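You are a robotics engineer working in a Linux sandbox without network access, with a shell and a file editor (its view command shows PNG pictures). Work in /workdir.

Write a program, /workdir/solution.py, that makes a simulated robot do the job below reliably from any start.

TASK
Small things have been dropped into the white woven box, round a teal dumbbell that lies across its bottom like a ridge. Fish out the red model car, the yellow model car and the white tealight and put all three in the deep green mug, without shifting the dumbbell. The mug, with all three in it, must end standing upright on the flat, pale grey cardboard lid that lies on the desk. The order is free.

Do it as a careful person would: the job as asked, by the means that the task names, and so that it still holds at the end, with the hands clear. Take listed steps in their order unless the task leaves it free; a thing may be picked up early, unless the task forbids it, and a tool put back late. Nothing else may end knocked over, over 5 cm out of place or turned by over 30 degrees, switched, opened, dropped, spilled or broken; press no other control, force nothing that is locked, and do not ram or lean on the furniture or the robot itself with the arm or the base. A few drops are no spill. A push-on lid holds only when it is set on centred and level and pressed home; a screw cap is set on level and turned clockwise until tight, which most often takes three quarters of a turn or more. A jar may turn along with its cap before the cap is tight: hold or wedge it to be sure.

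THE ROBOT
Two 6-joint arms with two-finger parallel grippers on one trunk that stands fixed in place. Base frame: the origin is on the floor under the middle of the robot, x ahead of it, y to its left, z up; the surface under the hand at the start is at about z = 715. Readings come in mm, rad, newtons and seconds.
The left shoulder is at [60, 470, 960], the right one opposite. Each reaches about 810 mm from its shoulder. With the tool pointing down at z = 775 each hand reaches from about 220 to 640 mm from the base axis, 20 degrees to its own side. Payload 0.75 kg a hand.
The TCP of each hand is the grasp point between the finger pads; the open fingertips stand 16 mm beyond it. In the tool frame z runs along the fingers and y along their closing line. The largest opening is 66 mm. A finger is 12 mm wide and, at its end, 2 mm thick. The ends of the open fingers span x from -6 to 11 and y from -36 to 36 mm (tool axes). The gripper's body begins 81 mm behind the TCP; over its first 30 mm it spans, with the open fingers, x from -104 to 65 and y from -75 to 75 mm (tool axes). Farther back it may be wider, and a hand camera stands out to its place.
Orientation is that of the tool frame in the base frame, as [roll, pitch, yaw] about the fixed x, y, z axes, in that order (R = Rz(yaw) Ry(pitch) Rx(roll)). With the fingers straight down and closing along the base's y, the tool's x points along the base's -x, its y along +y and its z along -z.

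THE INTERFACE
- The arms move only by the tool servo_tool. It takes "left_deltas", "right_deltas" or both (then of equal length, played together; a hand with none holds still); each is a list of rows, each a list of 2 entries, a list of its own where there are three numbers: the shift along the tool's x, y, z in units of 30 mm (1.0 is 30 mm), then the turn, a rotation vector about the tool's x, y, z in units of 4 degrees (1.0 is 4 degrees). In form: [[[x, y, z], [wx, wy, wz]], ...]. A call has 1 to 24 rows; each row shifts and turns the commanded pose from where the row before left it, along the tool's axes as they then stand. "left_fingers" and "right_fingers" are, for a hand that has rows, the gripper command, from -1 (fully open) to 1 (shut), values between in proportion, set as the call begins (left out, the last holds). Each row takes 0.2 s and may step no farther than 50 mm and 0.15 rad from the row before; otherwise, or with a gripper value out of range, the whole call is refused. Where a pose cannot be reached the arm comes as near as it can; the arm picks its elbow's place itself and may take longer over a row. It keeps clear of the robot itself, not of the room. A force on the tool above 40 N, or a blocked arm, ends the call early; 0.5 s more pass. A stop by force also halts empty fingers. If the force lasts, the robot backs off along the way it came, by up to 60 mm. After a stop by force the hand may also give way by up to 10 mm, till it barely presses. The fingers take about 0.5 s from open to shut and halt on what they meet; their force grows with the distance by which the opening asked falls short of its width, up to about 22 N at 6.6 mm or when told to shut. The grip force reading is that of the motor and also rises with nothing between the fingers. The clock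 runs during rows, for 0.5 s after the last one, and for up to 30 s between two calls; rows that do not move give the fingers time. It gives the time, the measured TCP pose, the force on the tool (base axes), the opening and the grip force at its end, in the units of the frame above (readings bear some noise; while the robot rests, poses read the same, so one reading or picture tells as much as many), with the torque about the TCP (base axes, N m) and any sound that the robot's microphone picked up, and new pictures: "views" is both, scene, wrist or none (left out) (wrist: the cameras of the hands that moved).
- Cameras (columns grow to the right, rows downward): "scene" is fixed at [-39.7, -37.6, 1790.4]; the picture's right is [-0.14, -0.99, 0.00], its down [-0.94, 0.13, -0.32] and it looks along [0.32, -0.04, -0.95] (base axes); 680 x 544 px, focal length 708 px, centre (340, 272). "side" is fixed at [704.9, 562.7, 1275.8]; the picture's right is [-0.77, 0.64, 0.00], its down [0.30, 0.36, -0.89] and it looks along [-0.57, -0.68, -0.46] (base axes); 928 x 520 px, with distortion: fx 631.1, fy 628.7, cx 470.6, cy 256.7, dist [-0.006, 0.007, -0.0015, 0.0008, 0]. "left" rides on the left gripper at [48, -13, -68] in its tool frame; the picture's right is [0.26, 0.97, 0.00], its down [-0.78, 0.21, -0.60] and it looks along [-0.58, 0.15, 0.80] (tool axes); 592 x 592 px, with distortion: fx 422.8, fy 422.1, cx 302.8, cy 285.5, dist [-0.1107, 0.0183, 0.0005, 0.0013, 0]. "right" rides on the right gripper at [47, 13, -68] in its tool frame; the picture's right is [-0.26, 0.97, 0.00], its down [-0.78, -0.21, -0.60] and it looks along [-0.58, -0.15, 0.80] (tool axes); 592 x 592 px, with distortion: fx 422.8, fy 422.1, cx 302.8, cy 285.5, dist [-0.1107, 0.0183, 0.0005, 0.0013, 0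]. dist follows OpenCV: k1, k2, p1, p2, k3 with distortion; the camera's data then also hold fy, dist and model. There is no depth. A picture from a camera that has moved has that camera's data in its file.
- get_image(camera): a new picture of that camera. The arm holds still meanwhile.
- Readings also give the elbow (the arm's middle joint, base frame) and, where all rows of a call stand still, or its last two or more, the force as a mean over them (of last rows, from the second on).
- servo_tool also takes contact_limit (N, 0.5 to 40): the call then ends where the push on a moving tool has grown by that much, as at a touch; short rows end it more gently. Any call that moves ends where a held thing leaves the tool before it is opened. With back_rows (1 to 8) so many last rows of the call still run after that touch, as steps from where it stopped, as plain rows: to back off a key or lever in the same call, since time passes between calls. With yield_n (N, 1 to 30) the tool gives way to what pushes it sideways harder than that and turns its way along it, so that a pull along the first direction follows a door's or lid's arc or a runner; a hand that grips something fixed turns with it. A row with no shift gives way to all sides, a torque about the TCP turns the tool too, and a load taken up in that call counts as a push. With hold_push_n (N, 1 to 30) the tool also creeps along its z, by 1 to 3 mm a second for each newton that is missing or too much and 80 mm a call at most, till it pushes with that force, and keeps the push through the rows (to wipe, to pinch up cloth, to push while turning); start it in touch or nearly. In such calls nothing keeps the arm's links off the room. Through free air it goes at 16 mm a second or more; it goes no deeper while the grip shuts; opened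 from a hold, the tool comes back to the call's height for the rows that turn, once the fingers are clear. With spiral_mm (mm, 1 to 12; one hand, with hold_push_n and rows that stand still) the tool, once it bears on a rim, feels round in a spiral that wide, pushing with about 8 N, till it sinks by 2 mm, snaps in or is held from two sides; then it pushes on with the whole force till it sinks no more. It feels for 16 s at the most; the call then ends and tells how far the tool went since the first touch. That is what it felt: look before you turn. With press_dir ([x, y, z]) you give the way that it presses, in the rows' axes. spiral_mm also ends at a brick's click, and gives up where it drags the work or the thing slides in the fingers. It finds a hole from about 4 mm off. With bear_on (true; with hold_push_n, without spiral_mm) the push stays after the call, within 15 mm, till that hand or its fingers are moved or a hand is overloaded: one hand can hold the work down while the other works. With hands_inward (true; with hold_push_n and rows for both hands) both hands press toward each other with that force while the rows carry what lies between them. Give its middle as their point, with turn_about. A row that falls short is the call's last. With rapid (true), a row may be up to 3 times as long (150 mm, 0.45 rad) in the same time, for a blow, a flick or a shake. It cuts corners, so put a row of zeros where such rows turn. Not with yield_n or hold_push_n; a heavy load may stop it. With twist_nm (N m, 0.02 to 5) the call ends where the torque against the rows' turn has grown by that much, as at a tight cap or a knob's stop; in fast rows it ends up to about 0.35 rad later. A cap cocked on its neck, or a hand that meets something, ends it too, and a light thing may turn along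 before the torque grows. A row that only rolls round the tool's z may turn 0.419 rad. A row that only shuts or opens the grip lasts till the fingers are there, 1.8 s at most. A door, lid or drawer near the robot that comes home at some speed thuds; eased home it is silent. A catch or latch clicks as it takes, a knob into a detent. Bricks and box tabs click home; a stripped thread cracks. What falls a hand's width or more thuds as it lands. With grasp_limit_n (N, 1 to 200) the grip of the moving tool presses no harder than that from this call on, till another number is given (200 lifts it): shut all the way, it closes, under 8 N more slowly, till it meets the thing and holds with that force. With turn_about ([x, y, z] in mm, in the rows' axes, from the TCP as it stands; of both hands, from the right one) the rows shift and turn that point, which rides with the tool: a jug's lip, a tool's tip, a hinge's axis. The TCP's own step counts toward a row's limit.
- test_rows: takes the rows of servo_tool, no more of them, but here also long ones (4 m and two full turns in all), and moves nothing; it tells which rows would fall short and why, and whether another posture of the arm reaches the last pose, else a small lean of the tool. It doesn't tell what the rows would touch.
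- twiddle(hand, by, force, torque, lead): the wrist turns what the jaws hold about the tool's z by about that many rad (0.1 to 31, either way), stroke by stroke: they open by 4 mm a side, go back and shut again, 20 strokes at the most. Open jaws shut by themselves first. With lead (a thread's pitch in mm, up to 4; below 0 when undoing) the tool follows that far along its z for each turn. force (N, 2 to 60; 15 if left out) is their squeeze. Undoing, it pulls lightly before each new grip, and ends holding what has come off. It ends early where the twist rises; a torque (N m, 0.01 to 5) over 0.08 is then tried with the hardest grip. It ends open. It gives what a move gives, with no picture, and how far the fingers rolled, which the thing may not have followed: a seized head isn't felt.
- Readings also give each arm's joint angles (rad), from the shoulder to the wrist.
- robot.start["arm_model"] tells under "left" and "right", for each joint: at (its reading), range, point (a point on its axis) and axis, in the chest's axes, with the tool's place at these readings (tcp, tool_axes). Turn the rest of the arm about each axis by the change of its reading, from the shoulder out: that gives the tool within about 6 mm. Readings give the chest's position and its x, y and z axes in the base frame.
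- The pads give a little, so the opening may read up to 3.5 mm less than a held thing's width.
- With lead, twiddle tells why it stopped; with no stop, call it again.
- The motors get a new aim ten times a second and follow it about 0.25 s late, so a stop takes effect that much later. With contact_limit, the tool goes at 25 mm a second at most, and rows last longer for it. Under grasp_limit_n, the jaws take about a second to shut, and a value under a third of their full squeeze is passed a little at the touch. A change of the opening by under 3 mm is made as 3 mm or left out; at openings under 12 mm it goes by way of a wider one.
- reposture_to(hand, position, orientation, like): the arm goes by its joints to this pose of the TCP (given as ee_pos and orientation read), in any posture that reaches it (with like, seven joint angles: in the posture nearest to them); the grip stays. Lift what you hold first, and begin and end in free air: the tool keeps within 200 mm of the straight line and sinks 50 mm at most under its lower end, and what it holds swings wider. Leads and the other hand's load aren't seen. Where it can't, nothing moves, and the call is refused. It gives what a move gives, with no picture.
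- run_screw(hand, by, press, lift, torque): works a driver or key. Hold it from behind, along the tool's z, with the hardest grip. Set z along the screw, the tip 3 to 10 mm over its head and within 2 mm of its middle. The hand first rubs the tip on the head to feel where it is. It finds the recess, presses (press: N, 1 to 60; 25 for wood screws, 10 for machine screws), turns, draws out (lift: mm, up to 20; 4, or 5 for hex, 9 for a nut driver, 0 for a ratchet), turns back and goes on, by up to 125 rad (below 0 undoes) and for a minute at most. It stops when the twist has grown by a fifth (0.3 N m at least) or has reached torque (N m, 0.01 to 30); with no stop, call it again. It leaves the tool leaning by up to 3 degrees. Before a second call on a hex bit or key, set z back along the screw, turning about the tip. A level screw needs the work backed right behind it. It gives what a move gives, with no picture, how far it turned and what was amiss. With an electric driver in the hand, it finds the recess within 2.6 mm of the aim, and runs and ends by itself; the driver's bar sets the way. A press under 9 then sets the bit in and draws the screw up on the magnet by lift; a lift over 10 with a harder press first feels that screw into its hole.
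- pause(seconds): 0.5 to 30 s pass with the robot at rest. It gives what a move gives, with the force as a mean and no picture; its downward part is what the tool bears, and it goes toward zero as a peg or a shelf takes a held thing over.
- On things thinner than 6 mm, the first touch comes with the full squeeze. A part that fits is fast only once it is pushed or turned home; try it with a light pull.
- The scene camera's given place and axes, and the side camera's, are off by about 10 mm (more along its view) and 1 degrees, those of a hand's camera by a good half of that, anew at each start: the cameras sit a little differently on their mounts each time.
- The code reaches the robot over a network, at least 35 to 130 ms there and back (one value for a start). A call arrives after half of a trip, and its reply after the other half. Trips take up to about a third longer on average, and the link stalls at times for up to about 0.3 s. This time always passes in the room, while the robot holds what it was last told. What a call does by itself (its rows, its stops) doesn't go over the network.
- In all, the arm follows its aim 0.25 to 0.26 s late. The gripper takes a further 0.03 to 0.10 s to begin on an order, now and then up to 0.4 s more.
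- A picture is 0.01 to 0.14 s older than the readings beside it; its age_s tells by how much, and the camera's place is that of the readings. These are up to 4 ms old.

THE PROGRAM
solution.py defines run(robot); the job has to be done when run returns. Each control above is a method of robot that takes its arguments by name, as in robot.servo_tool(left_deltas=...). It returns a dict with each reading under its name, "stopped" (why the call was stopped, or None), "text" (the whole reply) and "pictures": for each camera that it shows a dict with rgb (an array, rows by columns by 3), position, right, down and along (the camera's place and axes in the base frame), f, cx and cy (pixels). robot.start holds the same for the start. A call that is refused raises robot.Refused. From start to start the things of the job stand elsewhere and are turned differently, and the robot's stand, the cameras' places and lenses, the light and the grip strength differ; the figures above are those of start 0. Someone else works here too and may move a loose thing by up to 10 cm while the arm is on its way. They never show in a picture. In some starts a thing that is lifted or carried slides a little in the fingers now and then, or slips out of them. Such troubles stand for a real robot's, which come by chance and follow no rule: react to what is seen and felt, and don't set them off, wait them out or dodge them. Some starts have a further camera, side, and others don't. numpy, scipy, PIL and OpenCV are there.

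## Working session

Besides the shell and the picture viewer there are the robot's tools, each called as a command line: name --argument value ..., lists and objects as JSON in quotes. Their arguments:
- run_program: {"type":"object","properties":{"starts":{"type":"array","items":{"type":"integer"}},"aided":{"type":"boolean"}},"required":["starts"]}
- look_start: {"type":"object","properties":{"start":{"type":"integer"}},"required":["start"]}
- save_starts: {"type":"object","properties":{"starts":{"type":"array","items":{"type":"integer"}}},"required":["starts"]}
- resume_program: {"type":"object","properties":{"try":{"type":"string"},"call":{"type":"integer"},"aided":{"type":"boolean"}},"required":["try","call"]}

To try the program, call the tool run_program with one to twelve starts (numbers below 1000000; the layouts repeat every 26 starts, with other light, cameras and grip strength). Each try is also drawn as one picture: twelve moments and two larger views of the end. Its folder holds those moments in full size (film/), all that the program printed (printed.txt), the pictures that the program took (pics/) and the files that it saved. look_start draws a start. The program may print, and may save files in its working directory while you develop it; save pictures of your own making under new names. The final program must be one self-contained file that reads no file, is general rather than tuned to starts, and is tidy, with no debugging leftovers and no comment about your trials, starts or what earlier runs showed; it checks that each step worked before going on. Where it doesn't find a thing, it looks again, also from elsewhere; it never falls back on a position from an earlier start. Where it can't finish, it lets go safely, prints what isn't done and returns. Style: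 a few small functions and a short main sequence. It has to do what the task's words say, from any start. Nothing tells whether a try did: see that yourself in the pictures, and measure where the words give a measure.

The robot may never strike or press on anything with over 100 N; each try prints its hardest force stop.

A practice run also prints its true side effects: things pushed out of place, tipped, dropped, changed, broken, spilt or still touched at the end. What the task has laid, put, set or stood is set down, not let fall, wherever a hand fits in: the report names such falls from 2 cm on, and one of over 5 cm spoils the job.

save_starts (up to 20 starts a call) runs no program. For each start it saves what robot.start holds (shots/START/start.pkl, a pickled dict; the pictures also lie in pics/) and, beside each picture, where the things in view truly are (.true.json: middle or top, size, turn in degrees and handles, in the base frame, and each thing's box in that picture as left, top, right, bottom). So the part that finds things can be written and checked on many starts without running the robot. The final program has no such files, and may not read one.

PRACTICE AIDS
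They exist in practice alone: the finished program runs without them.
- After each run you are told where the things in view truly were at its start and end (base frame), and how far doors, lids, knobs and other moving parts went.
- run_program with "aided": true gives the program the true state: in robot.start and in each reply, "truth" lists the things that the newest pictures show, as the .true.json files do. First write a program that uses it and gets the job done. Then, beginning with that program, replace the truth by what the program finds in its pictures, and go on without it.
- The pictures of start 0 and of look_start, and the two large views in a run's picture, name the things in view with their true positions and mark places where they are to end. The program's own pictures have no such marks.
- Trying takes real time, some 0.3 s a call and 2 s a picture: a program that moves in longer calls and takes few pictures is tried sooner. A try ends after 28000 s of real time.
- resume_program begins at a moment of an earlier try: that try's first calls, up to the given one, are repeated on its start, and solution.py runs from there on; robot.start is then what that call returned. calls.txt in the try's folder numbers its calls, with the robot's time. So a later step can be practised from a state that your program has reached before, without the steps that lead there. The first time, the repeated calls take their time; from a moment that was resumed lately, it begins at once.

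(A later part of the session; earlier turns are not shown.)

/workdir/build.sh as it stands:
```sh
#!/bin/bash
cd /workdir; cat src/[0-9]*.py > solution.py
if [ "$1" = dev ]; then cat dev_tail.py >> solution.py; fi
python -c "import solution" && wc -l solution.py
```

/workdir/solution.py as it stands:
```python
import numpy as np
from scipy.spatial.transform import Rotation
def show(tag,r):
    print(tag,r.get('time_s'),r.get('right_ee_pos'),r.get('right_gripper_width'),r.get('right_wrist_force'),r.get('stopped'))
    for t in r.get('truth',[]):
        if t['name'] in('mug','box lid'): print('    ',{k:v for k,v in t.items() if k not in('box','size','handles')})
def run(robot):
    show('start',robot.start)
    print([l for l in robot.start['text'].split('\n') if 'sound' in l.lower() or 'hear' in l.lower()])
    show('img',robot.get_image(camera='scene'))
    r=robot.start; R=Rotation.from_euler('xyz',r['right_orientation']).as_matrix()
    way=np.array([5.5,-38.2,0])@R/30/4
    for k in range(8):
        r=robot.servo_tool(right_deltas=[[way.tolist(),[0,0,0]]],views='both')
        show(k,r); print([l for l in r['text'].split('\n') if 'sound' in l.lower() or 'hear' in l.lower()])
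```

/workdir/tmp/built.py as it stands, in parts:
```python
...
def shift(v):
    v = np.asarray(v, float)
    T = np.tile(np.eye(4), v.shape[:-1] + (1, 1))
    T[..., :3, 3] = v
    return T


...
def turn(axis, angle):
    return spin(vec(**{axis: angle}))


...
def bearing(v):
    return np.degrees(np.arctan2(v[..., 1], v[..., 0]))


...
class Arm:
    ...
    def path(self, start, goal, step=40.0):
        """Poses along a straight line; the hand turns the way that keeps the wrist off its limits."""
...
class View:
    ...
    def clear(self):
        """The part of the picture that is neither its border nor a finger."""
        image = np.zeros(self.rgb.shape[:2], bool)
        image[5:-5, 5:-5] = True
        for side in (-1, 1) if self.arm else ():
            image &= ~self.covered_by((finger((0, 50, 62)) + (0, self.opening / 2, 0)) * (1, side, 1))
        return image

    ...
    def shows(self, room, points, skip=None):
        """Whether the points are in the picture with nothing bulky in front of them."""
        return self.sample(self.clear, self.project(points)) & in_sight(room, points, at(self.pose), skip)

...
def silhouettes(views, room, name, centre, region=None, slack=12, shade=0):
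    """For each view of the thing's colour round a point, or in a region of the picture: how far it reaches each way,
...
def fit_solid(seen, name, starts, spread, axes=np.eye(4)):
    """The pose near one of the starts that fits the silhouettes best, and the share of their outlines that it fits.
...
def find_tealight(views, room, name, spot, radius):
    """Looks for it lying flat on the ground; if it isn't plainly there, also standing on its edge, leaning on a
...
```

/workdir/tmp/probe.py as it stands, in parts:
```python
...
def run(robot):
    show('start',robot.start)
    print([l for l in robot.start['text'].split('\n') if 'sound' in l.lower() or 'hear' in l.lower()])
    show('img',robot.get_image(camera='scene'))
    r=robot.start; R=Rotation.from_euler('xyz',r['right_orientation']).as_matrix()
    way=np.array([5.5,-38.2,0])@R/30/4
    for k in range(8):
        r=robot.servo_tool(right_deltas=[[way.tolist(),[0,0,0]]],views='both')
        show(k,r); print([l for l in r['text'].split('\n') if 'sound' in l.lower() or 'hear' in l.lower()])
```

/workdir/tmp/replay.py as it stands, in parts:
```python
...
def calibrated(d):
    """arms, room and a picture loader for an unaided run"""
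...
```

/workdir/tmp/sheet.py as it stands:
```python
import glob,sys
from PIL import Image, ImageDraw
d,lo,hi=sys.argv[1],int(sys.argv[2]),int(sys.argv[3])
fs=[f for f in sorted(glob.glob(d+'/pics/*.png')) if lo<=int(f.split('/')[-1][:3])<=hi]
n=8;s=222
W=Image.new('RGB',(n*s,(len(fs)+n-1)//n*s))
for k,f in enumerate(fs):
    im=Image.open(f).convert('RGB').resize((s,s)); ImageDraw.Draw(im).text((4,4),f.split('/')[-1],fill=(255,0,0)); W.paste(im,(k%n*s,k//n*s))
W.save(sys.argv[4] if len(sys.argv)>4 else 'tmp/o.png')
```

resume_program --try "047_start40050" --call 198 --aided true

```text
start 40050: the program ran to its end; ended at 358 s after 9 calls; force stops 0; side effects: mug is still touched; picture: runs/049_start40050/film.png
truly, at the start (base frame, mm): model car middle [380.0, 230.0, 738.0], turned -90.0 degrees; mug middle [306.0, -180.0, 762.0], turned -86.0 degrees; model car middle [340.0, 70.0, 738.0], turned -90.0 degrees; tealight middle [420.0, 70.0, 731.0], turned -90.0 degrees; box lid middle [335.0, -391.0, 721.0], turned -75.0 degrees; dumbbell middle [380.0, 150.0, 756.0], turned 0.0 degrees; woven box middle [380.0, 150.0, 782.0], turned -90.0 degrees; model car front wheels middle [340.0, 51.0, 729.0], turned to -0.0 degrees (shut 0.0, open 360.0); model car rear wheels middle [340.0, 89.0, 729.0], turned to -0.0 degrees (shut 0.0, open 360.0); model car front wheels middle [380.0, 211.0, 729.0], turned to -0.0 degrees (shut 0.0, open 360.0); model car rear wheels middle [380.0, 249.0, 729.0], turned to -0.0 degrees (shut 0.0, open 360.0); timer dial middle [574.0, -16.0, 759.0], turned to 0.0 degrees (shut 0.0, open 270.0); start key middle [557.0, -95.0, 751.0], slid to -0.0 (shut 0.0, open 2.0); stretch timer middle [570.0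, -50.0, 733.0], turned -90.0 degrees; massage ball middle [610.0, 140.0, 752.0], turned -90.0 degrees; massage ball middle [610.0, 220.0, 752.0], turned -90.0 degrees
truly, at the end (base frame, mm): model car middle [329.0, -352.0, 806.0], turned -38.0 degrees; mug middle [325.0, -370.0, 781.0], turned -93.0 degrees; model car middle [325.0, -352.0, 768.0], turned -70.0 degrees; tealight middle [327.0, -354.0, 749.0], turned -110.0 degrees; box lid middle [350.0, -427.0, 721.0], turned -77.0 degrees; dumbbell middle [382.0, 149.0, 756.0], turned 0.0 degrees; model car rear wheels middle [320.0, -346.0, 788.0], turned to -0.7 degrees (shut 0.0, open 360.0); model car rear wheels middle [319.0, -334.0, 777.0], turned to -346.5 degrees (shut 0.0, open 360.0); model car front wheels middle [345.0, -366.0, 810.0], turned to -11.9 degrees (shut 0.0, open 360.0); model car front wheels middle [332.0, -369.0, 777.0], turned to 5.6 degrees (shut 0.0, open 360.0); start key middle [557.0, -95.0, 751.0], slid to -0.0 (shut 0.0, open 2.0); face cloth middle [661.0, -371.0, 718.0], its own corners [[506.0, -213.0, 718.0], [503.0, -515.0, 718.0], [807.0, -523.0, 718.0], [809.0, -221.0, 718.0]], 100% lying open; stretch timer middle [570.0, -50.0, 733.0], turned -90.0 degrees; woven box middle [382.0, 149.0, 782.0], turned -90.0 degrees; timer dial middle [574.0, -16.0, 759.0], turned to 0.0 degrees (shut 0.0, open 270.0); hourglass middle [685.0, -155.0, 777.0], turned -90.0 degrees
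truly, parts that move: model car front wheels turns from 0 (shut) to 360 (open) degrees: -0 at the start, -0 to -0 on the way, -0 at the end; model car rear wheels turns from 0 (shut) to 360 (open) degrees: -0 at the start, -0 to -0 on the way, -0 at the end; model car front wheels turns from 0 (shut) to 360 (open) degrees: -0 at the start, -0 to -0 on the way, 0 at the end; model car rear wheels turns from 0 (shut) to 360 (open) degrees: -0 at the start, -0 to -0 on the way, 0 at the end; timer dial turns from 0 (shut) to 270 (open) degrees: 0 at the start, 0 to 0 on the way, 0 at the end; start key slides from 0 (shut) to 2 (open) mm: -0 at the start, -0 to -0 on the way, -0 at the end; model car rear wheels turns from 0 (shut) to 360 (open) degrees: -0 at the start, -158 to -0 on the way, -1.3 at the end; model car front wheels turns from 0 (shut) to 360 (open) degrees: -0 at the start, -0.1 to -0 on the way, -0.1 at the end
  {'name': 'mug', 'centre': [320.0, -292.0, 797.0], 'yaw': -86.0, 'tilt': 2, 'foot_top_z': [746.0, 847.0]}
     {'name': 'box lid', 'centre': [335.0, -391.0, 721.0], 'yaw': -75.0, 'tilt': 0, 'foot_top_z': [715.0, 728.0]}
0 352.5 [299.2, -262.6, 833.2] 3.5 [9.5, 9.2, -8.8] None
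     {'name': 'mug', 'centre': [320.0, -301.0, 796.0], 'yaw': -86.0, 'tilt': 3, 'foot_top_z': [746.0, 847.0]}
     {'name': 'box lid', 'centre': [335.0, -391.0, 721.0], 'yaw': -75.0, 'tilt': 0, 'foot_top_z': [715.0, 728.0]}
[]
1 353.3 [300.3, -272.0, 833.6] 12.8 [10.0, 8.7, -6.3] None
     {'name': 'mug', 'centre': [309.0, -296.0, 774.0], 'yaw': -89.0, 'tilt': 27, 'foot_top_z': [700.0, 848.0]}
     {'name': 'box lid', 'centre': [335.0, -391.0, 721.0], 'yaw': -75.0, 'tilt': 0, 'foot_top_z': [715.0, 728.0]}
[]
2 354.1 [302.1, -281.3, 833.7] 4.6 [10.2, 7.9, -9.3] None
     {'name': 'mug', 'centre': [318.0, -323.0, 781.0], 'yaw': -92.0, 'tilt': 5, 'foot_top_z': [729.0, 832.0]}
     {'name': 'box lid', 'centre': [350.0, -427.0, 721.0], 'yaw': -77.0, 'tilt': 0, 'foot_top_z': [715.0, 728.0]}
[]
3 355.1 [302.6, -291.3, 833.9] 4.6 [10.0, 8.8, -8.1] None
     {'name': 'mug', 'centre': [319.0, -333.0, 781.0], 'yaw': -92.0, 'tilt': 5, 'foot_top_z': [729.0, 832.0]}
     {'name': 'box lid', 'centre': [350.0, -427.0, 721.0], 'yaw': -77.0, 'tilt': 0, 'foot_top_z': [715.0, 728.0]}
[]
4 355.9 [303.3, -300.3, 833.5] 4.6 [9.8, 8.1, -8.1] None
     {'name': 'mug', 'centre': [320.0, -342.0, 780.0], 'yaw': -93.0, 'tilt': 4, 'foot_top_z': [729.0, 831.0]}
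     {'name': 'box lid', 'centre': [350.0, -427.0, 721.0], 'yaw': -77.0, 'tilt': 0, 'foot_top_z': [715.0, 728.0]}
[]
5 356.7 [305.1, -309.5, 834.4] 4.6 [10.3, 7.6, -8.7] None
     {'name': 'mug', 'centre': [322.0, -351.0, 781.0], 'yaw': -93.0, 'tilt': 4, 'foot_top_z': [730.0, 832.0]}
     {'name': 'box lid', 'centre': [350.0, -427.0, 721.0], 'yaw': -77.0, 'tilt': 0, 'foot_top_z': [715.0, 728.0]}
[]
6 357.5 [306.6, -318.4, 833.7] 4.6 [10.9, 7.6, -9.1] None
     {'name': 'mug', 'centre': [324.0, -360.0, 780.0], 'yaw': -93.0, 'tilt': 4, 'foot_top_z': [729.0, 831.0]}
     {'name': 'box lid', 'centre': [350.0, -427.0, 721.0], 'yaw': -77.0, 'tilt': 0, 'foot_top_z': [715.0, 728.0]}
[]
7 358.3 [307.3, -327.6, 834.4] 4.6 [9.7, 6.9, -8.2] None
     {'name': 'mug', 'centre': [325.0, -370.0, 781.0], 'yaw': -93.0, 'tilt': 4, 'foot_top_z': [730.0, 832.0]}
     {'name': 'box lid', 'centre': [350.0, -427.0, 721.0], 'yaw': -77.0, 'tilt': 0, 'foot_top_z': [715.0, 728.0]}
[]
```

```bash
cd /workdir && ./build.sh && cat tmp/resume105.py; cat dev_tail.py; cat tmp/placing.py | head -40
```

```text
1420 solution.py


# ======== dev tail
import pickle, time, traceback
np.set_printoptions(precision=1, suppress=True, linewidth=250)
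_T = dict(depth=0, views=[], truth={}, now=0.0, calls=[])
def _say(*a): print('%5.0f' % _T['now'], ' ' * _T['depth'], *a, file=open('trace.txt', 'a'))
def _d(v):
    if isinstance(v, View): return 'v%s' % getattr(v, 'n', '?')
    if isinstance(v, Arm): return v.side[0].upper()
    if isinstance(v, np.ndarray) and v.shape == (4, 4):
        z = v[:3, 2]
        if z[2] < -0.6: return '<%s y%.0f l%.0f,%.0f>' % (at(v), bearing(-v[:3, 0]), *np.degrees(np.arctan2(-z[:2], -z[2])))
        return '<%s y%.0f t%.0f sx%.0f>' % (at(v), bearing(v[:3, 0]), np.degrees(np.arccos(np.clip(z[2], -1, 1))), slope(v[:3, 0]))
    if isinstance(v, np.ndarray): return str(v) if v.size < 7 else 'arr%d' % len(v)
    if isinstance(v, (float, np.floating)): return '%.2f' % v
    if isinstance(v, (list, tuple)): return '(' + ' '.join(_d(x) for x in v[:4]) + ('..' if len(v) > 4 else '') + ')'
    if isinstance(v, dict) or v.__class__.__name__ in ('Spy',): return ''
    return str(v)
def _truth(name):
    key = {'red car': 'model car', 'yellow car': 'model car', 'lid': 'box lid'}.get(name, name); o = []
    for t in _T['truth'].get(key, []):
        c = np.array(t['centre'])
        if key == 'mug': c = c + [-19 * np.cos(np.radians(t['yaw'])), -19 * np.sin(np.radians(t['yaw'])), 48]
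        o.append('%s y%.0f t%.0f' % (c, t['yaw'], t['tilt']))
    return 'TRUE ' + ' ; '.join(o) if o else ''
def _freeze(v):
    if isinstance(v, View): return ('view', v.n)
    if isinstance(v, Arm): return ('arm', v.side, v.reading)
    if isinstance(v, dict): return {k: _freeze(x) for k, x in v.items()}
    if isinstance(v, (list, tuple)): return [_freeze(x) for x in v]
    return v if isinstance(v, (np.ndarray, str, int, float, type(None))) else None
def _wrap(fn, enter=False, keep=False, short=False):
    f = globals()[fn]
    def g(*a, **k):
        name = next((x for x in a if isinstance(x, str)), 'mug' if 'mug' in fn or fn == 'set_down' else '')
        tag = ''
        if keep: _T['calls'].append((fn, _freeze(a))); tag = '#%d' % (len(_T['calls']) - 1)
        if enter: _say('>', fn + tag, *[_d(x) for x in a])
        _T['depth'] += 1; t = time.process_time()
        try: r = f(*a, **k)
        finally: _T['depth'] -= 1
        if short: _say(fn, _d(r))
        else: _say('<' if enter else '', fn + tag, *([] if enter else [_d(x) for x in a]), '->', _d(r), '%.0fs' % (time.process_time() - t), _truth(name) if not fn.startswith('plan') else '')
        return r
    globals()[fn] = g
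    for n, x in FINDERS.items():
        if x is f: FINDERS[n] = g
for _f in ('survey', 'locate', 'pick', 'drop_in', 'fetch', 'carry_mug', 'set_down', 'stand_on_lid', 'rake', 'bring_mug_near', 'search'):
    if _f in globals(): _wrap(_f, True)
for _f in ('find_car', 'find_tealight', 'find_mug', 'find_lid', 'recheck', 'in_hand', 'find_in_mug', 'plan_grasp', 'plan_release', 'plan_pinch', 'plan_rake', 'find_box', 'calibrate'):
    if _f in globals(): _wrap(_f, keep=True)
for _f in ('fit_solid', 'find_outline', 'glimpse_dumbbell'): _wrap(_f, short=True)
_init, _reach, _grip, _move = View.__init__, Arm.reach, Arm.grip, Arm.move
def _vinit(s, picture, arm=None):
    _init(s, picture, arm); s.n = len(_T['views']); s.truth = dict(_T['truth'])
    s.rec = dict({k: x for k, x in s.__dict__.items() if k in ('K', 'pose', 'side', 'joints', 'opening', 'n', 'truth')}, rgb=cv2.imencode('.png', s.rgb)[1]); _T['views'].append(s.rec)
    if arm: _T.setdefault('arms', {})[arm.side] = arm
_cal = calibrate
def calibrate(arms, views):
    r = _cal(arms, views)
    for v in views: v.rec['pose'] = v.pose
    return r
def _vreach(s, goal, *a, **k):
    n = _T.get('n', 0); r = _reach(s, goal, *a, **k)
    _say('  reach', _d(goal), r, 'err', at(s.pose) - at(goal), 'lag', at(s.sent) - at(s.reading), 'n', _T['n'] - n, 'w', s.opening); return r
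def _vgrip(s, w):
    _grip(s, w); _say('  grip %.0f' % w, '->', s.opening, 'at', at(s.pose), 'lag', at(s.sent) - at(s.reading))
_drag = Arm.drag
def _vdrag(s, touch, way):
    play = s.play
    def p(rows, **k):
        r = play(rows, **k)
        if k: _say('  pressed', at(s.pose) - at(touch), s.reply[s.side + '_wrist_force'])
        return r
    s.play = p; _drag(s, touch, way); del s.play
Arm.drag = _vdrag
def _vmove(s, goal, *a):
    w = s.ways.copy(); p = s.pose; r = _move(s, goal, *a)
    _T.setdefault('moves', []).append((_T['now'], s.side, p, goal, s.pose, w, s.ways.copy(), s.joints(s.sent) - s.joints(s.reading), s.joints(s.pose) - s.joints(goal))); return r
View.__init__, Arm.reach, Arm.grip, Arm.move = _vinit, _vreach, _vgrip, _vmove
class Spy:
    def __init__(s, robot): s.robot, s.start = robot, robot.start
    def __getattr__(s, n):
        f = getattr(s.robot, n)
        if not callable(f) or isinstance(f, type): return f
        def g(**k):
            r = f(**k); _T['now'] = r.get('time_s', _T['now']); _T['n'] = _T.get('n', 0) + 1
            if r.get('stopped'): _say('!! STOP', r['stopped'][:120], 'call', _T['n'])
            if r.get('truth'):
                new = {}
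                for t in r['truth']: new.setdefault(t['name'], []).append(t)
                _T['truth'] = new
                for t in r['truth']:
                    n, c = t['name'], np.array(t['centre'], float)
                    if 'wheels' in n: continue
                    old = _T.setdefault('last', {}).setdefault(n, [])
                    k = int(np.argmin([norm(c - o) for o in old])) if old else None
                    if k is None or (len(old) < len(new[n]) and norm(c - old[k]) > 40): old.append(c)
                    elif norm(c - old[k]) > 4:
                        if len(old) > 1 and len(new[n]) > 1: k = int(np.argmax([min(norm(o - np.array(u['centre'])) for u in new[n]) for o in old]))
                        if c[2] < 800 and old[k][2] < 800 and not (_T.get('carry') and n in ('mug', 'model car', 'tealight') and c[1] < _T['carry']): _say('** MOVED', n, old[k], c, 'yaw', t['yaw'], 'tilt', t['tilt'])
                        old[k] = c
            return r
        return g
_sol = stand_on_lid
def stand_on_lid(arms, room):
    _T['carry'] = room['box'][1, 3] - 160; _sol(arms, room)
_run = run
def run(robot):
    try: _run(Spy(robot))
    except Exception: _say(traceback.format_exc()); print(traceback.format_exc()[-400:])
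    V = _T['views']; arms = {h: (a.offsets, a.mount) for h, a in _T['arms'].items()}
    import resource; _say('peak MB', resource.getrusage(0).ru_maxrss // 1024)
    st = {k: v for k, v in robot.start.items() if k != 'text'}
    st['pictures'] = {k: {a: b for a, b in p.items() if a != 'rgb'} for k, p in st['pictures'].items()}
    pickle.dump(dict(views=V, arms=arms, start=st, calls=_T['calls'], moves=_T.get('moves')), open('log.pkl', 'wb'))


# ---- lay the tealight in odd places, then find and take it
def _true(name):
    _T['robot'].get_image(camera='scene')
    return _T['truth'].get(name)
_fill = fill_mug
def fill_mug(arms, room, todo):
    arm = arms[0]; _T['robot'] = arm.robot
    rng = np.random.default_rng(int(abs(arm.robot.start['left_ee_pos'][0]) * 10))
    B = room['box']; side = np.sign(local(B, at(room['tealight']))[1])
    kinds = list(rng.permutation(['carside', 'handle', 'carend', 'roof', 'head', 'carside2', 'wall', 'headside']))
    for kind in kinds[:6]:
        name = 'tealight'
        if name not in room:
            _say('LOST'); break
        for _ in range(3):
            cost, _, plan = easiest(partial(plan_grasp, tried=[]), arms[:1] * 2, room, name)
            if cost < AWKWARD or name not in room: break
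            rake(arms, room, name)
        if not cost < AWKWARD: _say('AWKWARD', cost); break
        held = pick(arm, room, name, *plan)
        if held is None:
            _say('PICK FAILED'); arm.withdraw(); relocate(arms, room, name); continue
        car = at(room['red car']); cx = np.sign(B[0, 3] - car[0]) or 1; y = rng.choice([-1, 1]); b = at(B)
        goal = {'carside': car + (cx * rng.uniform(17, 24), rng.uniform(-10, 10), 26), 'carside2': car + (cx * rng.uniform(13, 18), rng.uniform(-20, 20), 26),
                'roof': car + (rng.uniform(-6, 6), rng.uniform(-14, 14), 26), 'carend': car + (0, np.sign(b[1] - car[1]) * rng.uniform(22, 36), 26),
                'handle': b + (rng.uniform(-15, 15), y * rng.uniform(8, 16), 74), 'head': b + (72 * y, rng.uniform(-5, 5), 90),
                'headside': b + (60 * y, -side * 36, 85), 'wall': b + (20, -side * 118, 60)}[kind]
        tea = room[name]; room[name] = shift(goal - at(tea)) @ tea
        def cost(x):
            P = shift(goal - at(downward(*x.T) @ held)) @ downward(*x.T)
            lean = (abs(slope((P @ held)[:, :3, 2]) - 50) / 10 if kind == 'wall' else (90 - slope((P @ held)[:, :3, 2])) / 20)
            return descent_cost(arm, room, name, P, 50) + lean
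        x, c = optimise(cost, (-180, -45, -45), (180, 45, 45)); P = shift(goal - at(downward(*x) @ held)) @ downward(*x)
        _say('PLACE', kind, goal, c)
        if c < 30:
            arm.travel(lifted(P)); arm.reach(lifted(P), within=3); arm.reach(P, 20, within=3); arm.grip(50)
        arm.withdraw(); del room[name]
        views = search(arms, room, name, [vec(*goal[:2], DESK + 20), vec(*goal[:2], DESK + 20) + (0, 10, 0)])cat: tmp/resume105.py: No such file or directory
```

```bash
cd /workdir && python tmp/sheet.py runs/047_start40046 64 330; cat runs/047_start40046/printed.txt
```

```text
(no output)
```

View /workdir/tmp/o.png

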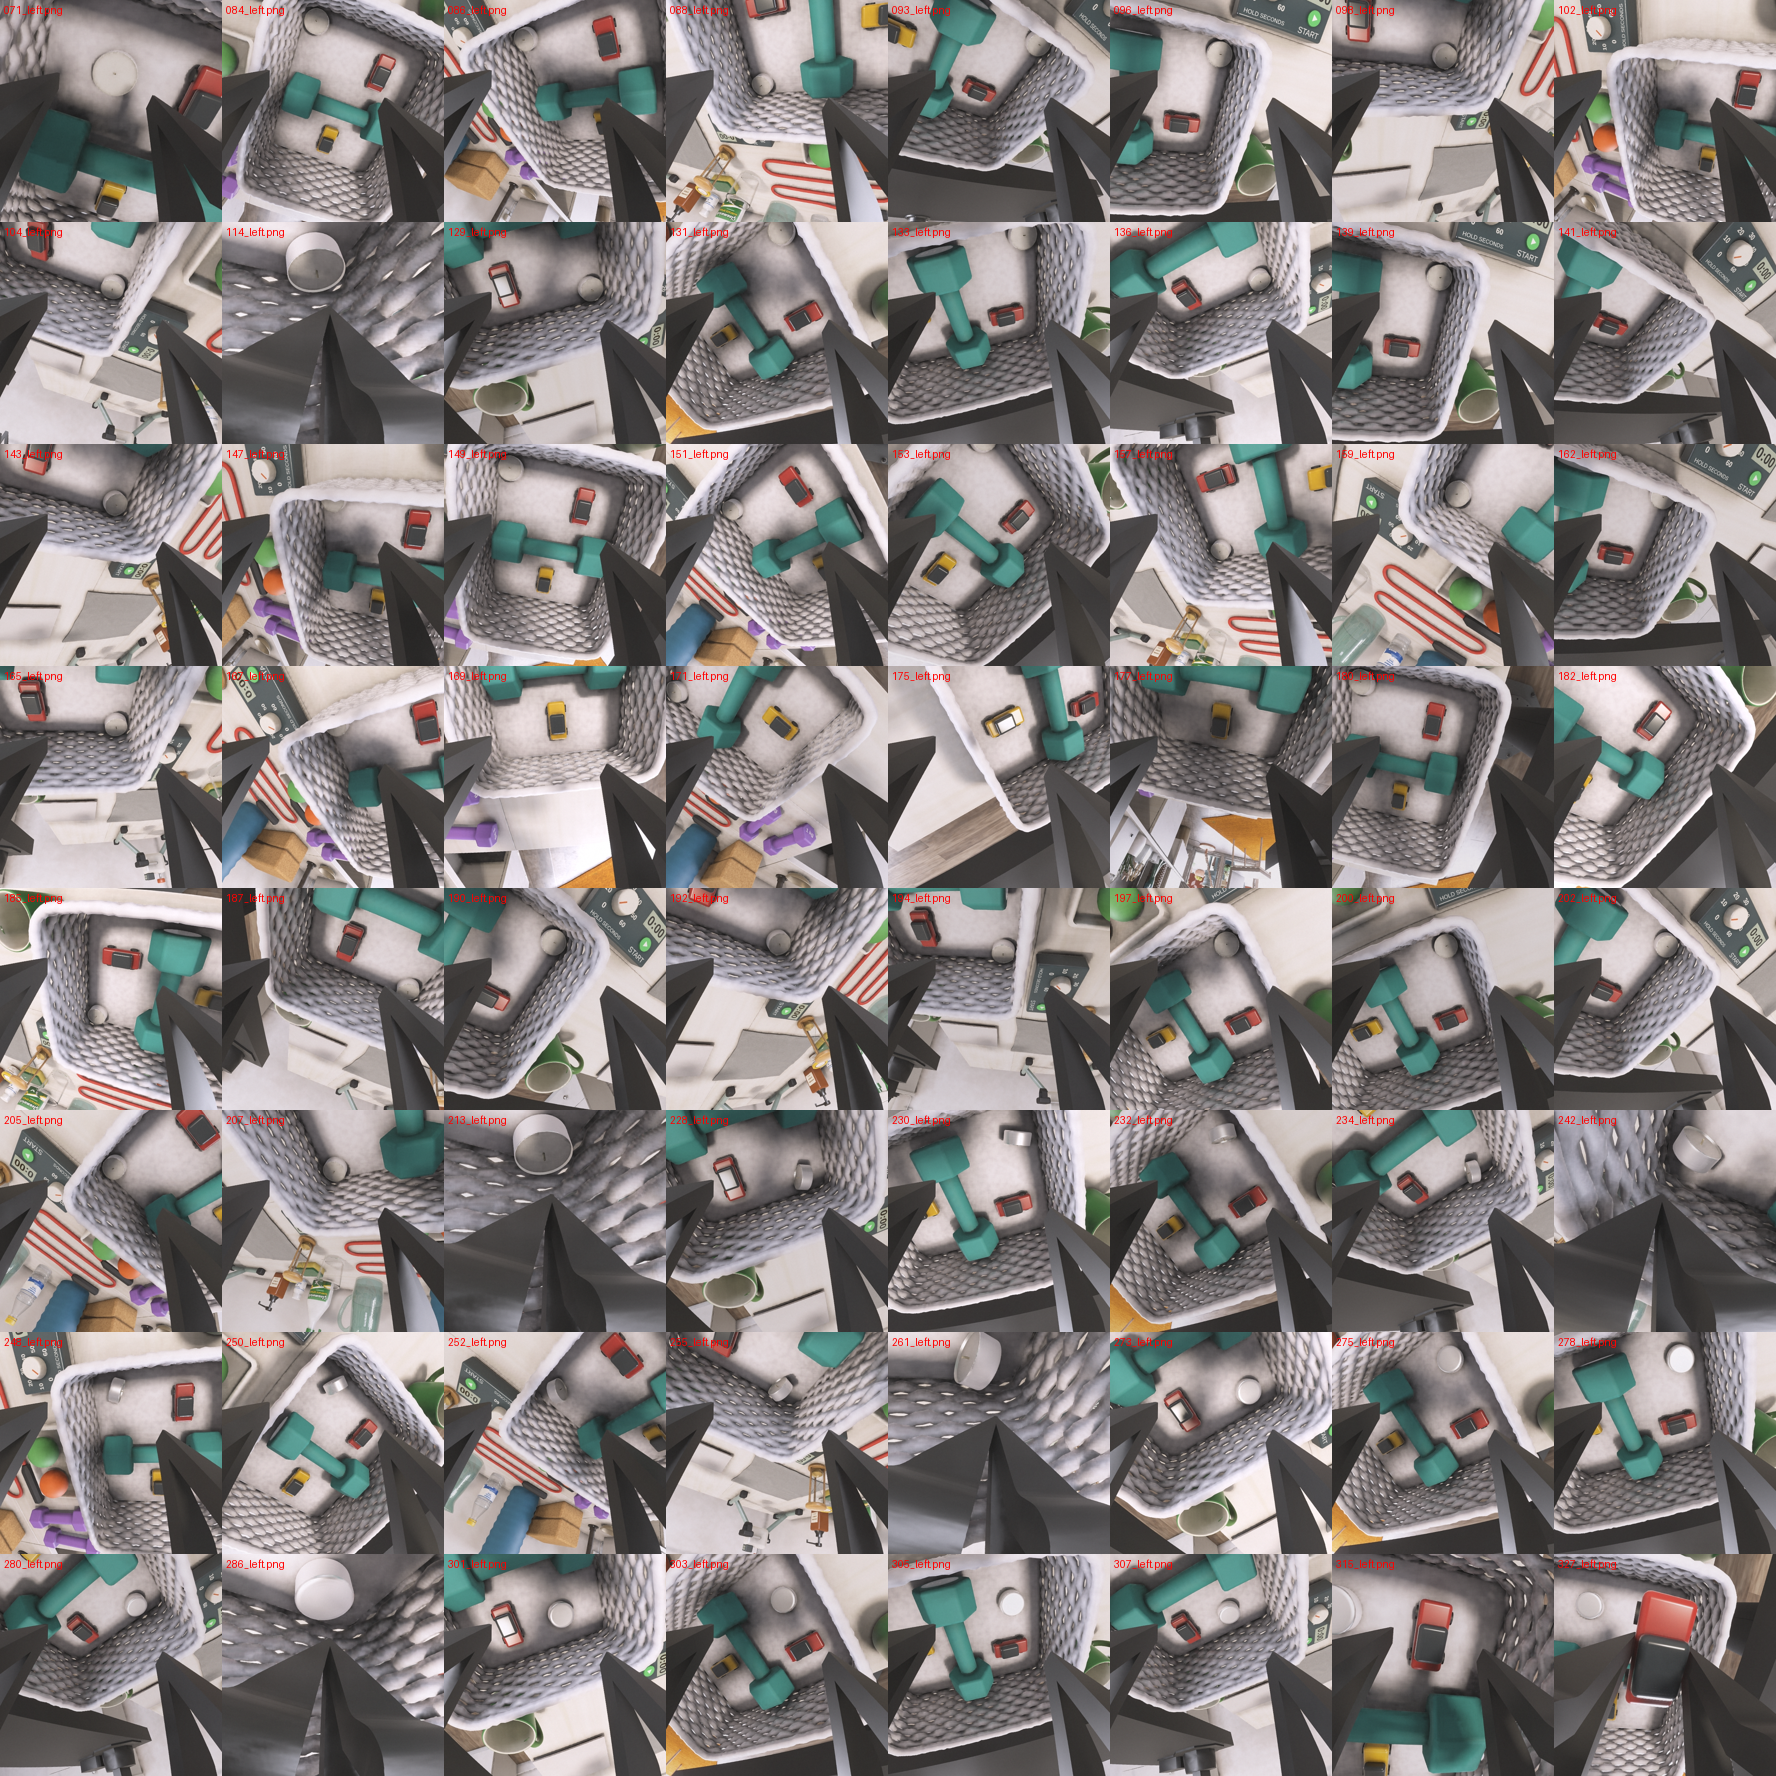

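```bash
cd /workdir && cat > tmp/r46.py <<'EOF'
from replay import *
d='/workdir/runs/047_start40046'
arms,room,view=calibrated(d); print(at(room['box']),at(room['dumbbell']),bearing(room['box'][:3,0]))
room['red car']=shift(at(room['box'])+(-40,-80,17))@turn('z',90);room['yellow car']=shift(at(room['box'])+(0,80,17))@turn('z',90)
fo=built.find_outline; sc=[]
def spy(*a,**k):
    r=fo(*a,**k); sc.append((at(r[0]).round(),round(float(r[1]),2))); return r
built.find_outline=spy
for ns in ((84,86,88,93),(96,98,102,104),(129,131,133,136),(139,141,143,147),(149,151,153,157),(159,162,165,167),(190,192,194,197),(200,202,205,207),(228,230,232,234),(248,250,252,255),(273,275,278,280),(301,303,305,307)):
    V=[view(n) for n in ns]; sc.clear()
    db,_=fit_solid(silhouettes(V,room,'dumbbell',at(room['dumbbell'])),'dumbbell',[room['dumbbell']],(40,40,1,1,1,5))
    r=find_tealight(V,room,'tealight',vec(460,0),60)
    print(ns,at(db),sc,[int(v.shows(room,sc[0][0]+9*UP)) for v in V] if sc else None)
for n in (114,213,242,261,286):
    v=view(n,0.); print(n,at(v.tool),v.tool[:3,2]*100,bearing(-v.tool[:3,0]))
EOF
cd tmp && python r46.py; sed -n 90,112p ../runs/047_start40046/calls.txt | tr '\n' ';' | sed 's/servo_tool/s/g; s/get_image/IMG/g'
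```

```text
[373.9 104.6 714.7] [375.1 104.  757.2] 0.332638029863744
(84, 86, 88, 93) [374.6 102.6 757.1] [(array([463., -14., 732.]), 0.41), (array([463., -13., 735.]), 0.35)] [1, 1, 1, 1]
(96, 98, 102, 104) [375. 103. 757.] [(array([463., -14., 732.]), 0.46)] [1, 1, 0, 1]
(129, 131, 133, 136) [375.8 103.  756.9] [(array([464., -14., 731.]), 0.42)] [1, 1, 1, 1]
(139, 141, 143, 147) [375.6 102.6 757. ] [(array([464.,  -9., 730.]), 0.27), (array([427., -25., 740.]), 0.29)] [1, 0, 1, 0]
(149, 151, 153, 157) [375.8 102.7 757.2] [(array([464., -14., 732.]), 0.46)] [1, 1, 0, 1]
(159, 162, 165, 167) [375.5 102.6 756.9] [(array([464.,  -6., 732.]), 0.15), (array([463.,  -5., 744.]), 0.39)] [1, 0, 1, 0]
(190, 192, 194, 197) [375.  102.8 756.9] [(array([464., -14., 732.]), 0.51)] [1, 1, 1, 1]
(200, 202, 205, 207) [375.2 102.7 756.9] [(array([464., -14., 731.]), 0.43)] [1, 1, 1, 1]
(228, 230, 232, 234) [378.3 101.4 757. ] [(array([418.,   7., 730.]), 0.07), (array([445.,  -8., 740.]), 0.55)] [1, 1, 1, 1]
(248, 250, 252, 255) [377.7 100.7 757.1] [(array([465.,  34., 730.]), 0.04), (array([444.,  -8., 742.]), 0.55)] [1, 1, 1, 1]
(273, 275, 278, 280) [378.3 101.3 757.2] [(array([441.,  -3., 730.]), 0.63)] [1, 1, 1, 1]
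(301, 303, 305, 307) [378.1 101.6 757. ] [(array([419.,  12., 730.]), 0.61)] [1, 1, 1, 1]
114 [457.8 -12.5 784.9] [ 42.8 -28.5 -85.8] -79.70645500957707
213 [455.9 -14.3 786.5] [ 43.5 -31.8 -84.2] -78.34293344090057
242 [452.   -8.1 823.5] [ 18.4 -31.5 -93.1] -1.703360845560494
261 [440.9 -13.1 807.2] [ 32.3 -30.1 -89.7] -95.06311848345969
286 [436.4  -4.5 784.6] [ 35.8 -32.5 -87.5] -74.28615306569088
90 207.5 s s;91 208.3 s s;92 209.2 s s;93 209.3 s IMG;94 210.4 s s;95 211.6 s s;96 212.4 s s;97 213.2 s s;98 214.1 s s;99 215.3 s s;100 218.4 s s;101 220.2 s s;102 221.2 s s;103 222.1 s reposture_to;104 224.1 s s;105 226.4 s s;106 226.8 s IMG;107 232.0 s s;108 232.1 s IMG;109 234.0 s s;110 234.2 s IMG;111 237.6 s s;112 237.7 s IMG;
```

```bash
cd /workdir && python tmp/sheet.py runs/047_start40050 64 190 tmp/o1.png; python tmp/sheet.py runs/047_start40043 64 300 tmp/o2.png; python - <<'EOF'
from PIL import Image
a,b=Image.open('/workdir/tmp/o1.png'),Image.open('/workdir/tmp/o2.png')
print(a.size,b.size)
EOF
```

```text
(1776, 666) (1776, 1554)
```

View /workdir/tmp/o1.png

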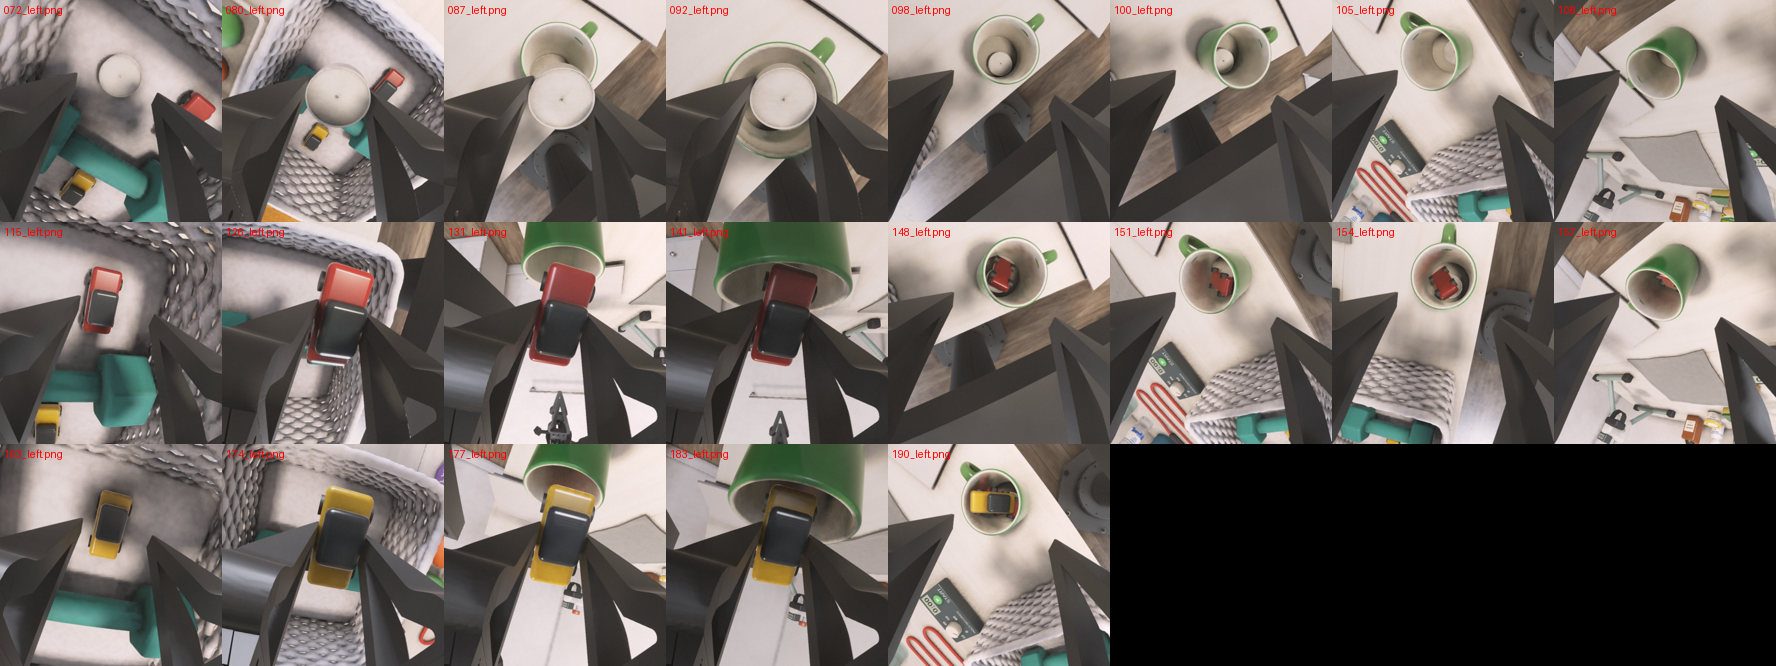

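View /workdir/tmp/o2.png

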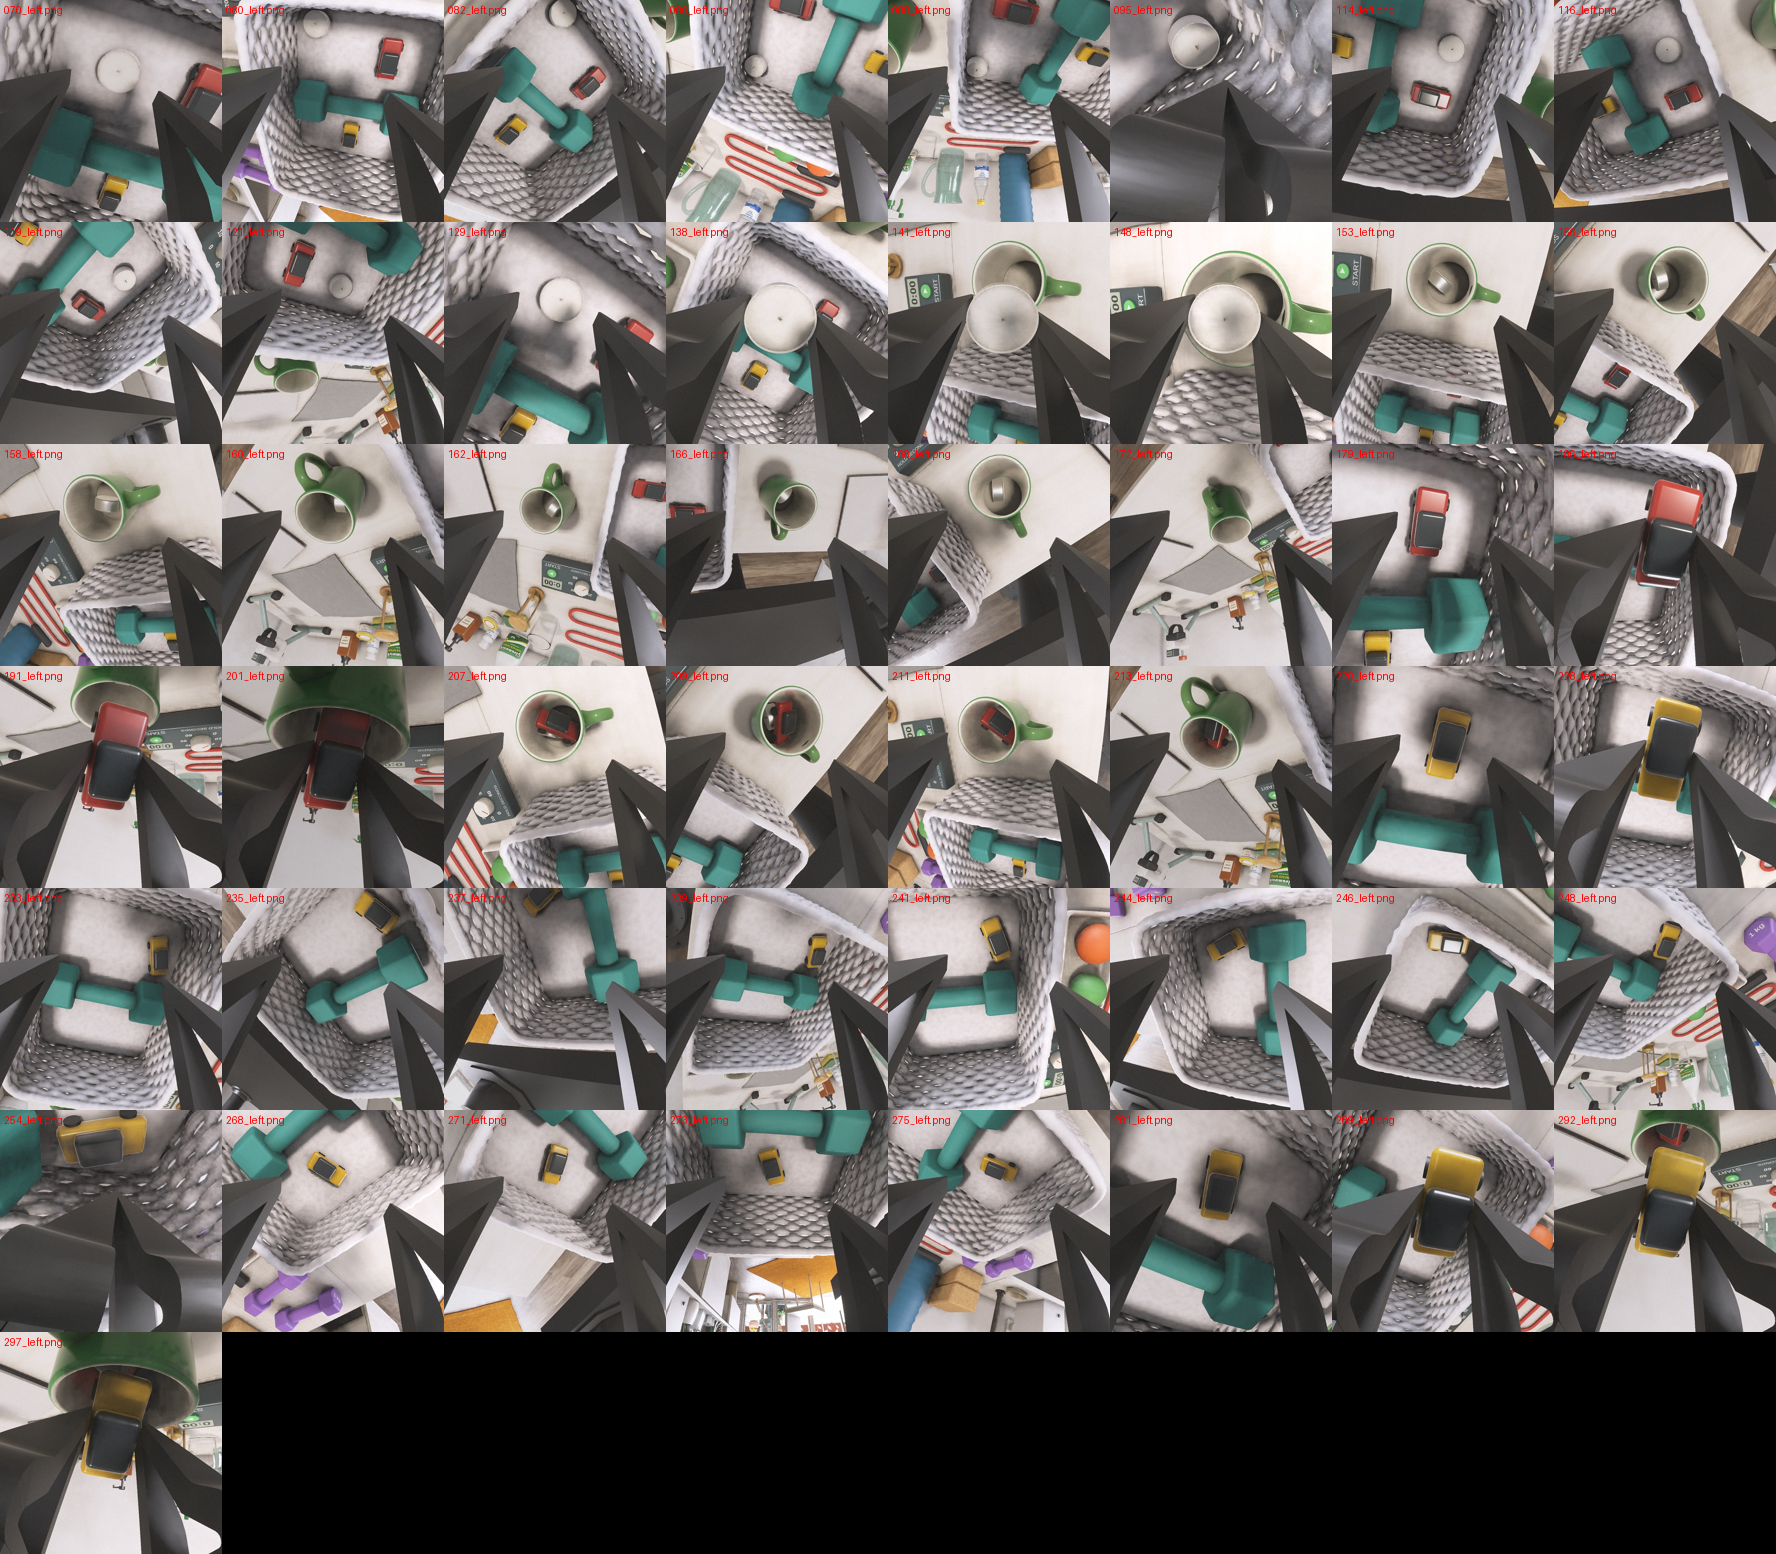

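```bash
cd /workdir && cat > tmp/map.py <<'EOF'
import sys,glob,os
d=sys.argv[1]; C=[l.split() for l in open(d+'/calls.txt')]; I=[c for c in C if c[-1]=='get_image']
P=[os.path.basename(f)[:-4] for f in sorted(glob.glob(d+'/pics/*.png')) if not os.path.basename(f).startswith('000')]
print(' '.join(f'{p}:{c[0]}' for p,c in zip(P,I)))
EOF
python tmp/map.py runs/047_start40050
cat > solution.py <<'EOF'
def run(robot):
    for t in robot.get_image(camera='scene').get('truth',[]):
        if t['name'] in('woven box','dumbbell'): print(t['name'],t['centre'],t['yaw'])
EOF
```

```text
007_scene:5 009_right:7 012_right:9 014_right:11 017_right:13 019_right:15 022_right:17 024_right:19 027_right:21 029_right:23 031_right:25 034_right:27 038_left:30 041_left:32 043_left:34 046_left:36 048_left:38 051_left:40 053_left:42 056_left:44 058_left:46 061_left:48 063_left:50 072_left:57 080_left:64 087_left:69 092_left:74 098_left:79 100_left:81 105_left:85 108_left:87 115_left:93 126_left:103 131_left:107 141_left:116 148_left:122 151_left:125 154_left:127 157_left:130 163_left:135 174_left:145 177_left:148 183_left:154 190_left:160 192_left:162 194_left:164 197_left:166 200_right:169 202_right:171 204_right:173 206_right:175 209_right:177 211_right:179 217_right:185 223_right:190 225_right:192 227_right:194 229_right:196 231_right:198 233_right:200 243_right:209 245_right:211 247_right:213 249_right:215 251_right:217 254_right:219 259_right:224 264_right:229 266_right:231 268_right:233 270_right:235 272_right:237 275_right:239 284_right:248 286_right:250 288_right:252 290_right:254
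```

resume_program --try "047_start40050" --call 93 --aided true

```text
start 40050: the program ran to its end; ended at 187 s after 1 calls; force stops 0; side effects: none; picture: runs/050_start40050/film.png
truly, at the start (base frame, mm): model car middle [380.0, 230.0, 738.0], turned -90.0 degrees; mug middle [306.0, -180.0, 762.0], turned -86.0 degrees; model car middle [340.0, 70.0, 738.0], turned -90.0 degrees; tealight middle [420.0, 70.0, 731.0], turned -90.0 degrees; box lid middle [335.0, -391.0, 721.0], turned -75.0 degrees; dumbbell middle [380.0, 150.0, 756.0], turned 0.0 degrees; woven box middle [380.0, 150.0, 782.0], turned -90.0 degrees; model car front wheels middle [340.0, 51.0, 729.0], turned to -0.0 degrees (shut 0.0, open 360.0); model car rear wheels middle [340.0, 89.0, 729.0], turned to -0.0 degrees (shut 0.0, open 360.0); model car front wheels middle [380.0, 211.0, 729.0], turned to -0.0 degrees (shut 0.0, open 360.0); model car rear wheels middle [380.0, 249.0, 729.0], turned to -0.0 degrees (shut 0.0, open 360.0); timer dial middle [574.0, -16.0, 759.0], turned to 0.0 degrees (shut 0.0, open 270.0); start key middle [557.0, -95.0, 751.0], slid to -0.0 (shut 0.0, open 2.0); stretch timer middle [570.0, -50.0, 733.0], turned -90.0 degrees; massage ball middle [610.0, 140.0, 752.0], turned -90.0 degrees; massage ball middle [610.0, 220.0, 752.0], turned -90.0 degrees
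truly, at the end (base frame, mm): model car middle [380.0, 230.0, 738.0], turned -90.0 degrees; mug middle [306.0, -180.0, 762.0], turned -86.0 degrees; model car middle [340.0, 70.0, 738.0], turned -90.0 degrees; tealight middle [294.0, -157.0, 730.0], turned -82.0 degrees; box lid middle [335.0, -391.0, 721.0], turned -75.0 degrees; dumbbell middle [380.0, 150.0, 756.0], turned 0.0 degrees; model car rear wheels middle [340.0, 89.0, 729.0], turned to -0.0 degrees (shut 0.0, open 360.0); model car front wheels middle [340.0, 51.0, 729.0], turned to -0.0 degrees (shut 0.0, open 360.0); woven box middle [380.0, 150.0, 782.0], turned -90.0 degrees; model car front wheels middle [380.0, 211.0, 729.0], turned to 0.0 degrees (shut 0.0, open 360.0); model car rear wheels middle [380.0, 249.0, 729.0], turned to 0.0 degrees (shut 0.0, open 360.0); timer dial middle [574.0, -16.0, 759.0], turned to 0.0 degrees (shut 0.0, open 270.0); stretch timer middle [570.0, -50.0, 733.0], turned -90.0 degrees; start key middle [557.0, -95.0, 751.0], slid to -0.0 (shut 0.0, open 2.0); massage ball middle [610.0, 140.0, 752.0], turned -90.0 degrees; ball tray middle [610.0, 180.0, 730.0], turned -90.0 degrees
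truly, parts that move: model car front wheels turns from 0 (shut) to 360 (open) degrees: -0 at the start, -0 to -0 on the way, -0 at the end; model car rear wheels turns from 0 (shut) to 360 (open) degrees: -0 at the start, -0 to -0 on the way, -0 at the end; model car front wheels turns from 0 (shut) to 360 (open) degrees: -0 at the start, -0 to -0 on the way, 0 at the end; model car rear wheels turns from 0 (shut) to 360 (open) degrees: -0 at the start, -0 to -0 on the way, 0 at the end; timer dial turns from 0 (shut) to 270 (open) degrees: 0 at the start, 0 to 0 on the way, 0 at the end; start key slides from 0 (shut) to 2 (open) mm: -0 at the start, -0 to -0 on the way, -0 at the end; model car rear wheels turns from 0 (shut) to 360 (open) degrees: -0 at the start, -0 to -0 on the way, -0 at the end; model car front wheels turns from 0 (shut) to 360 (open) degrees: -0 at the start, -0 to -0 on the way, -0 at the end
dumbbell [380.0, 150.0, 756.0] 0.0
woven box [380.0, 150.0, 782.0] -90.0
```

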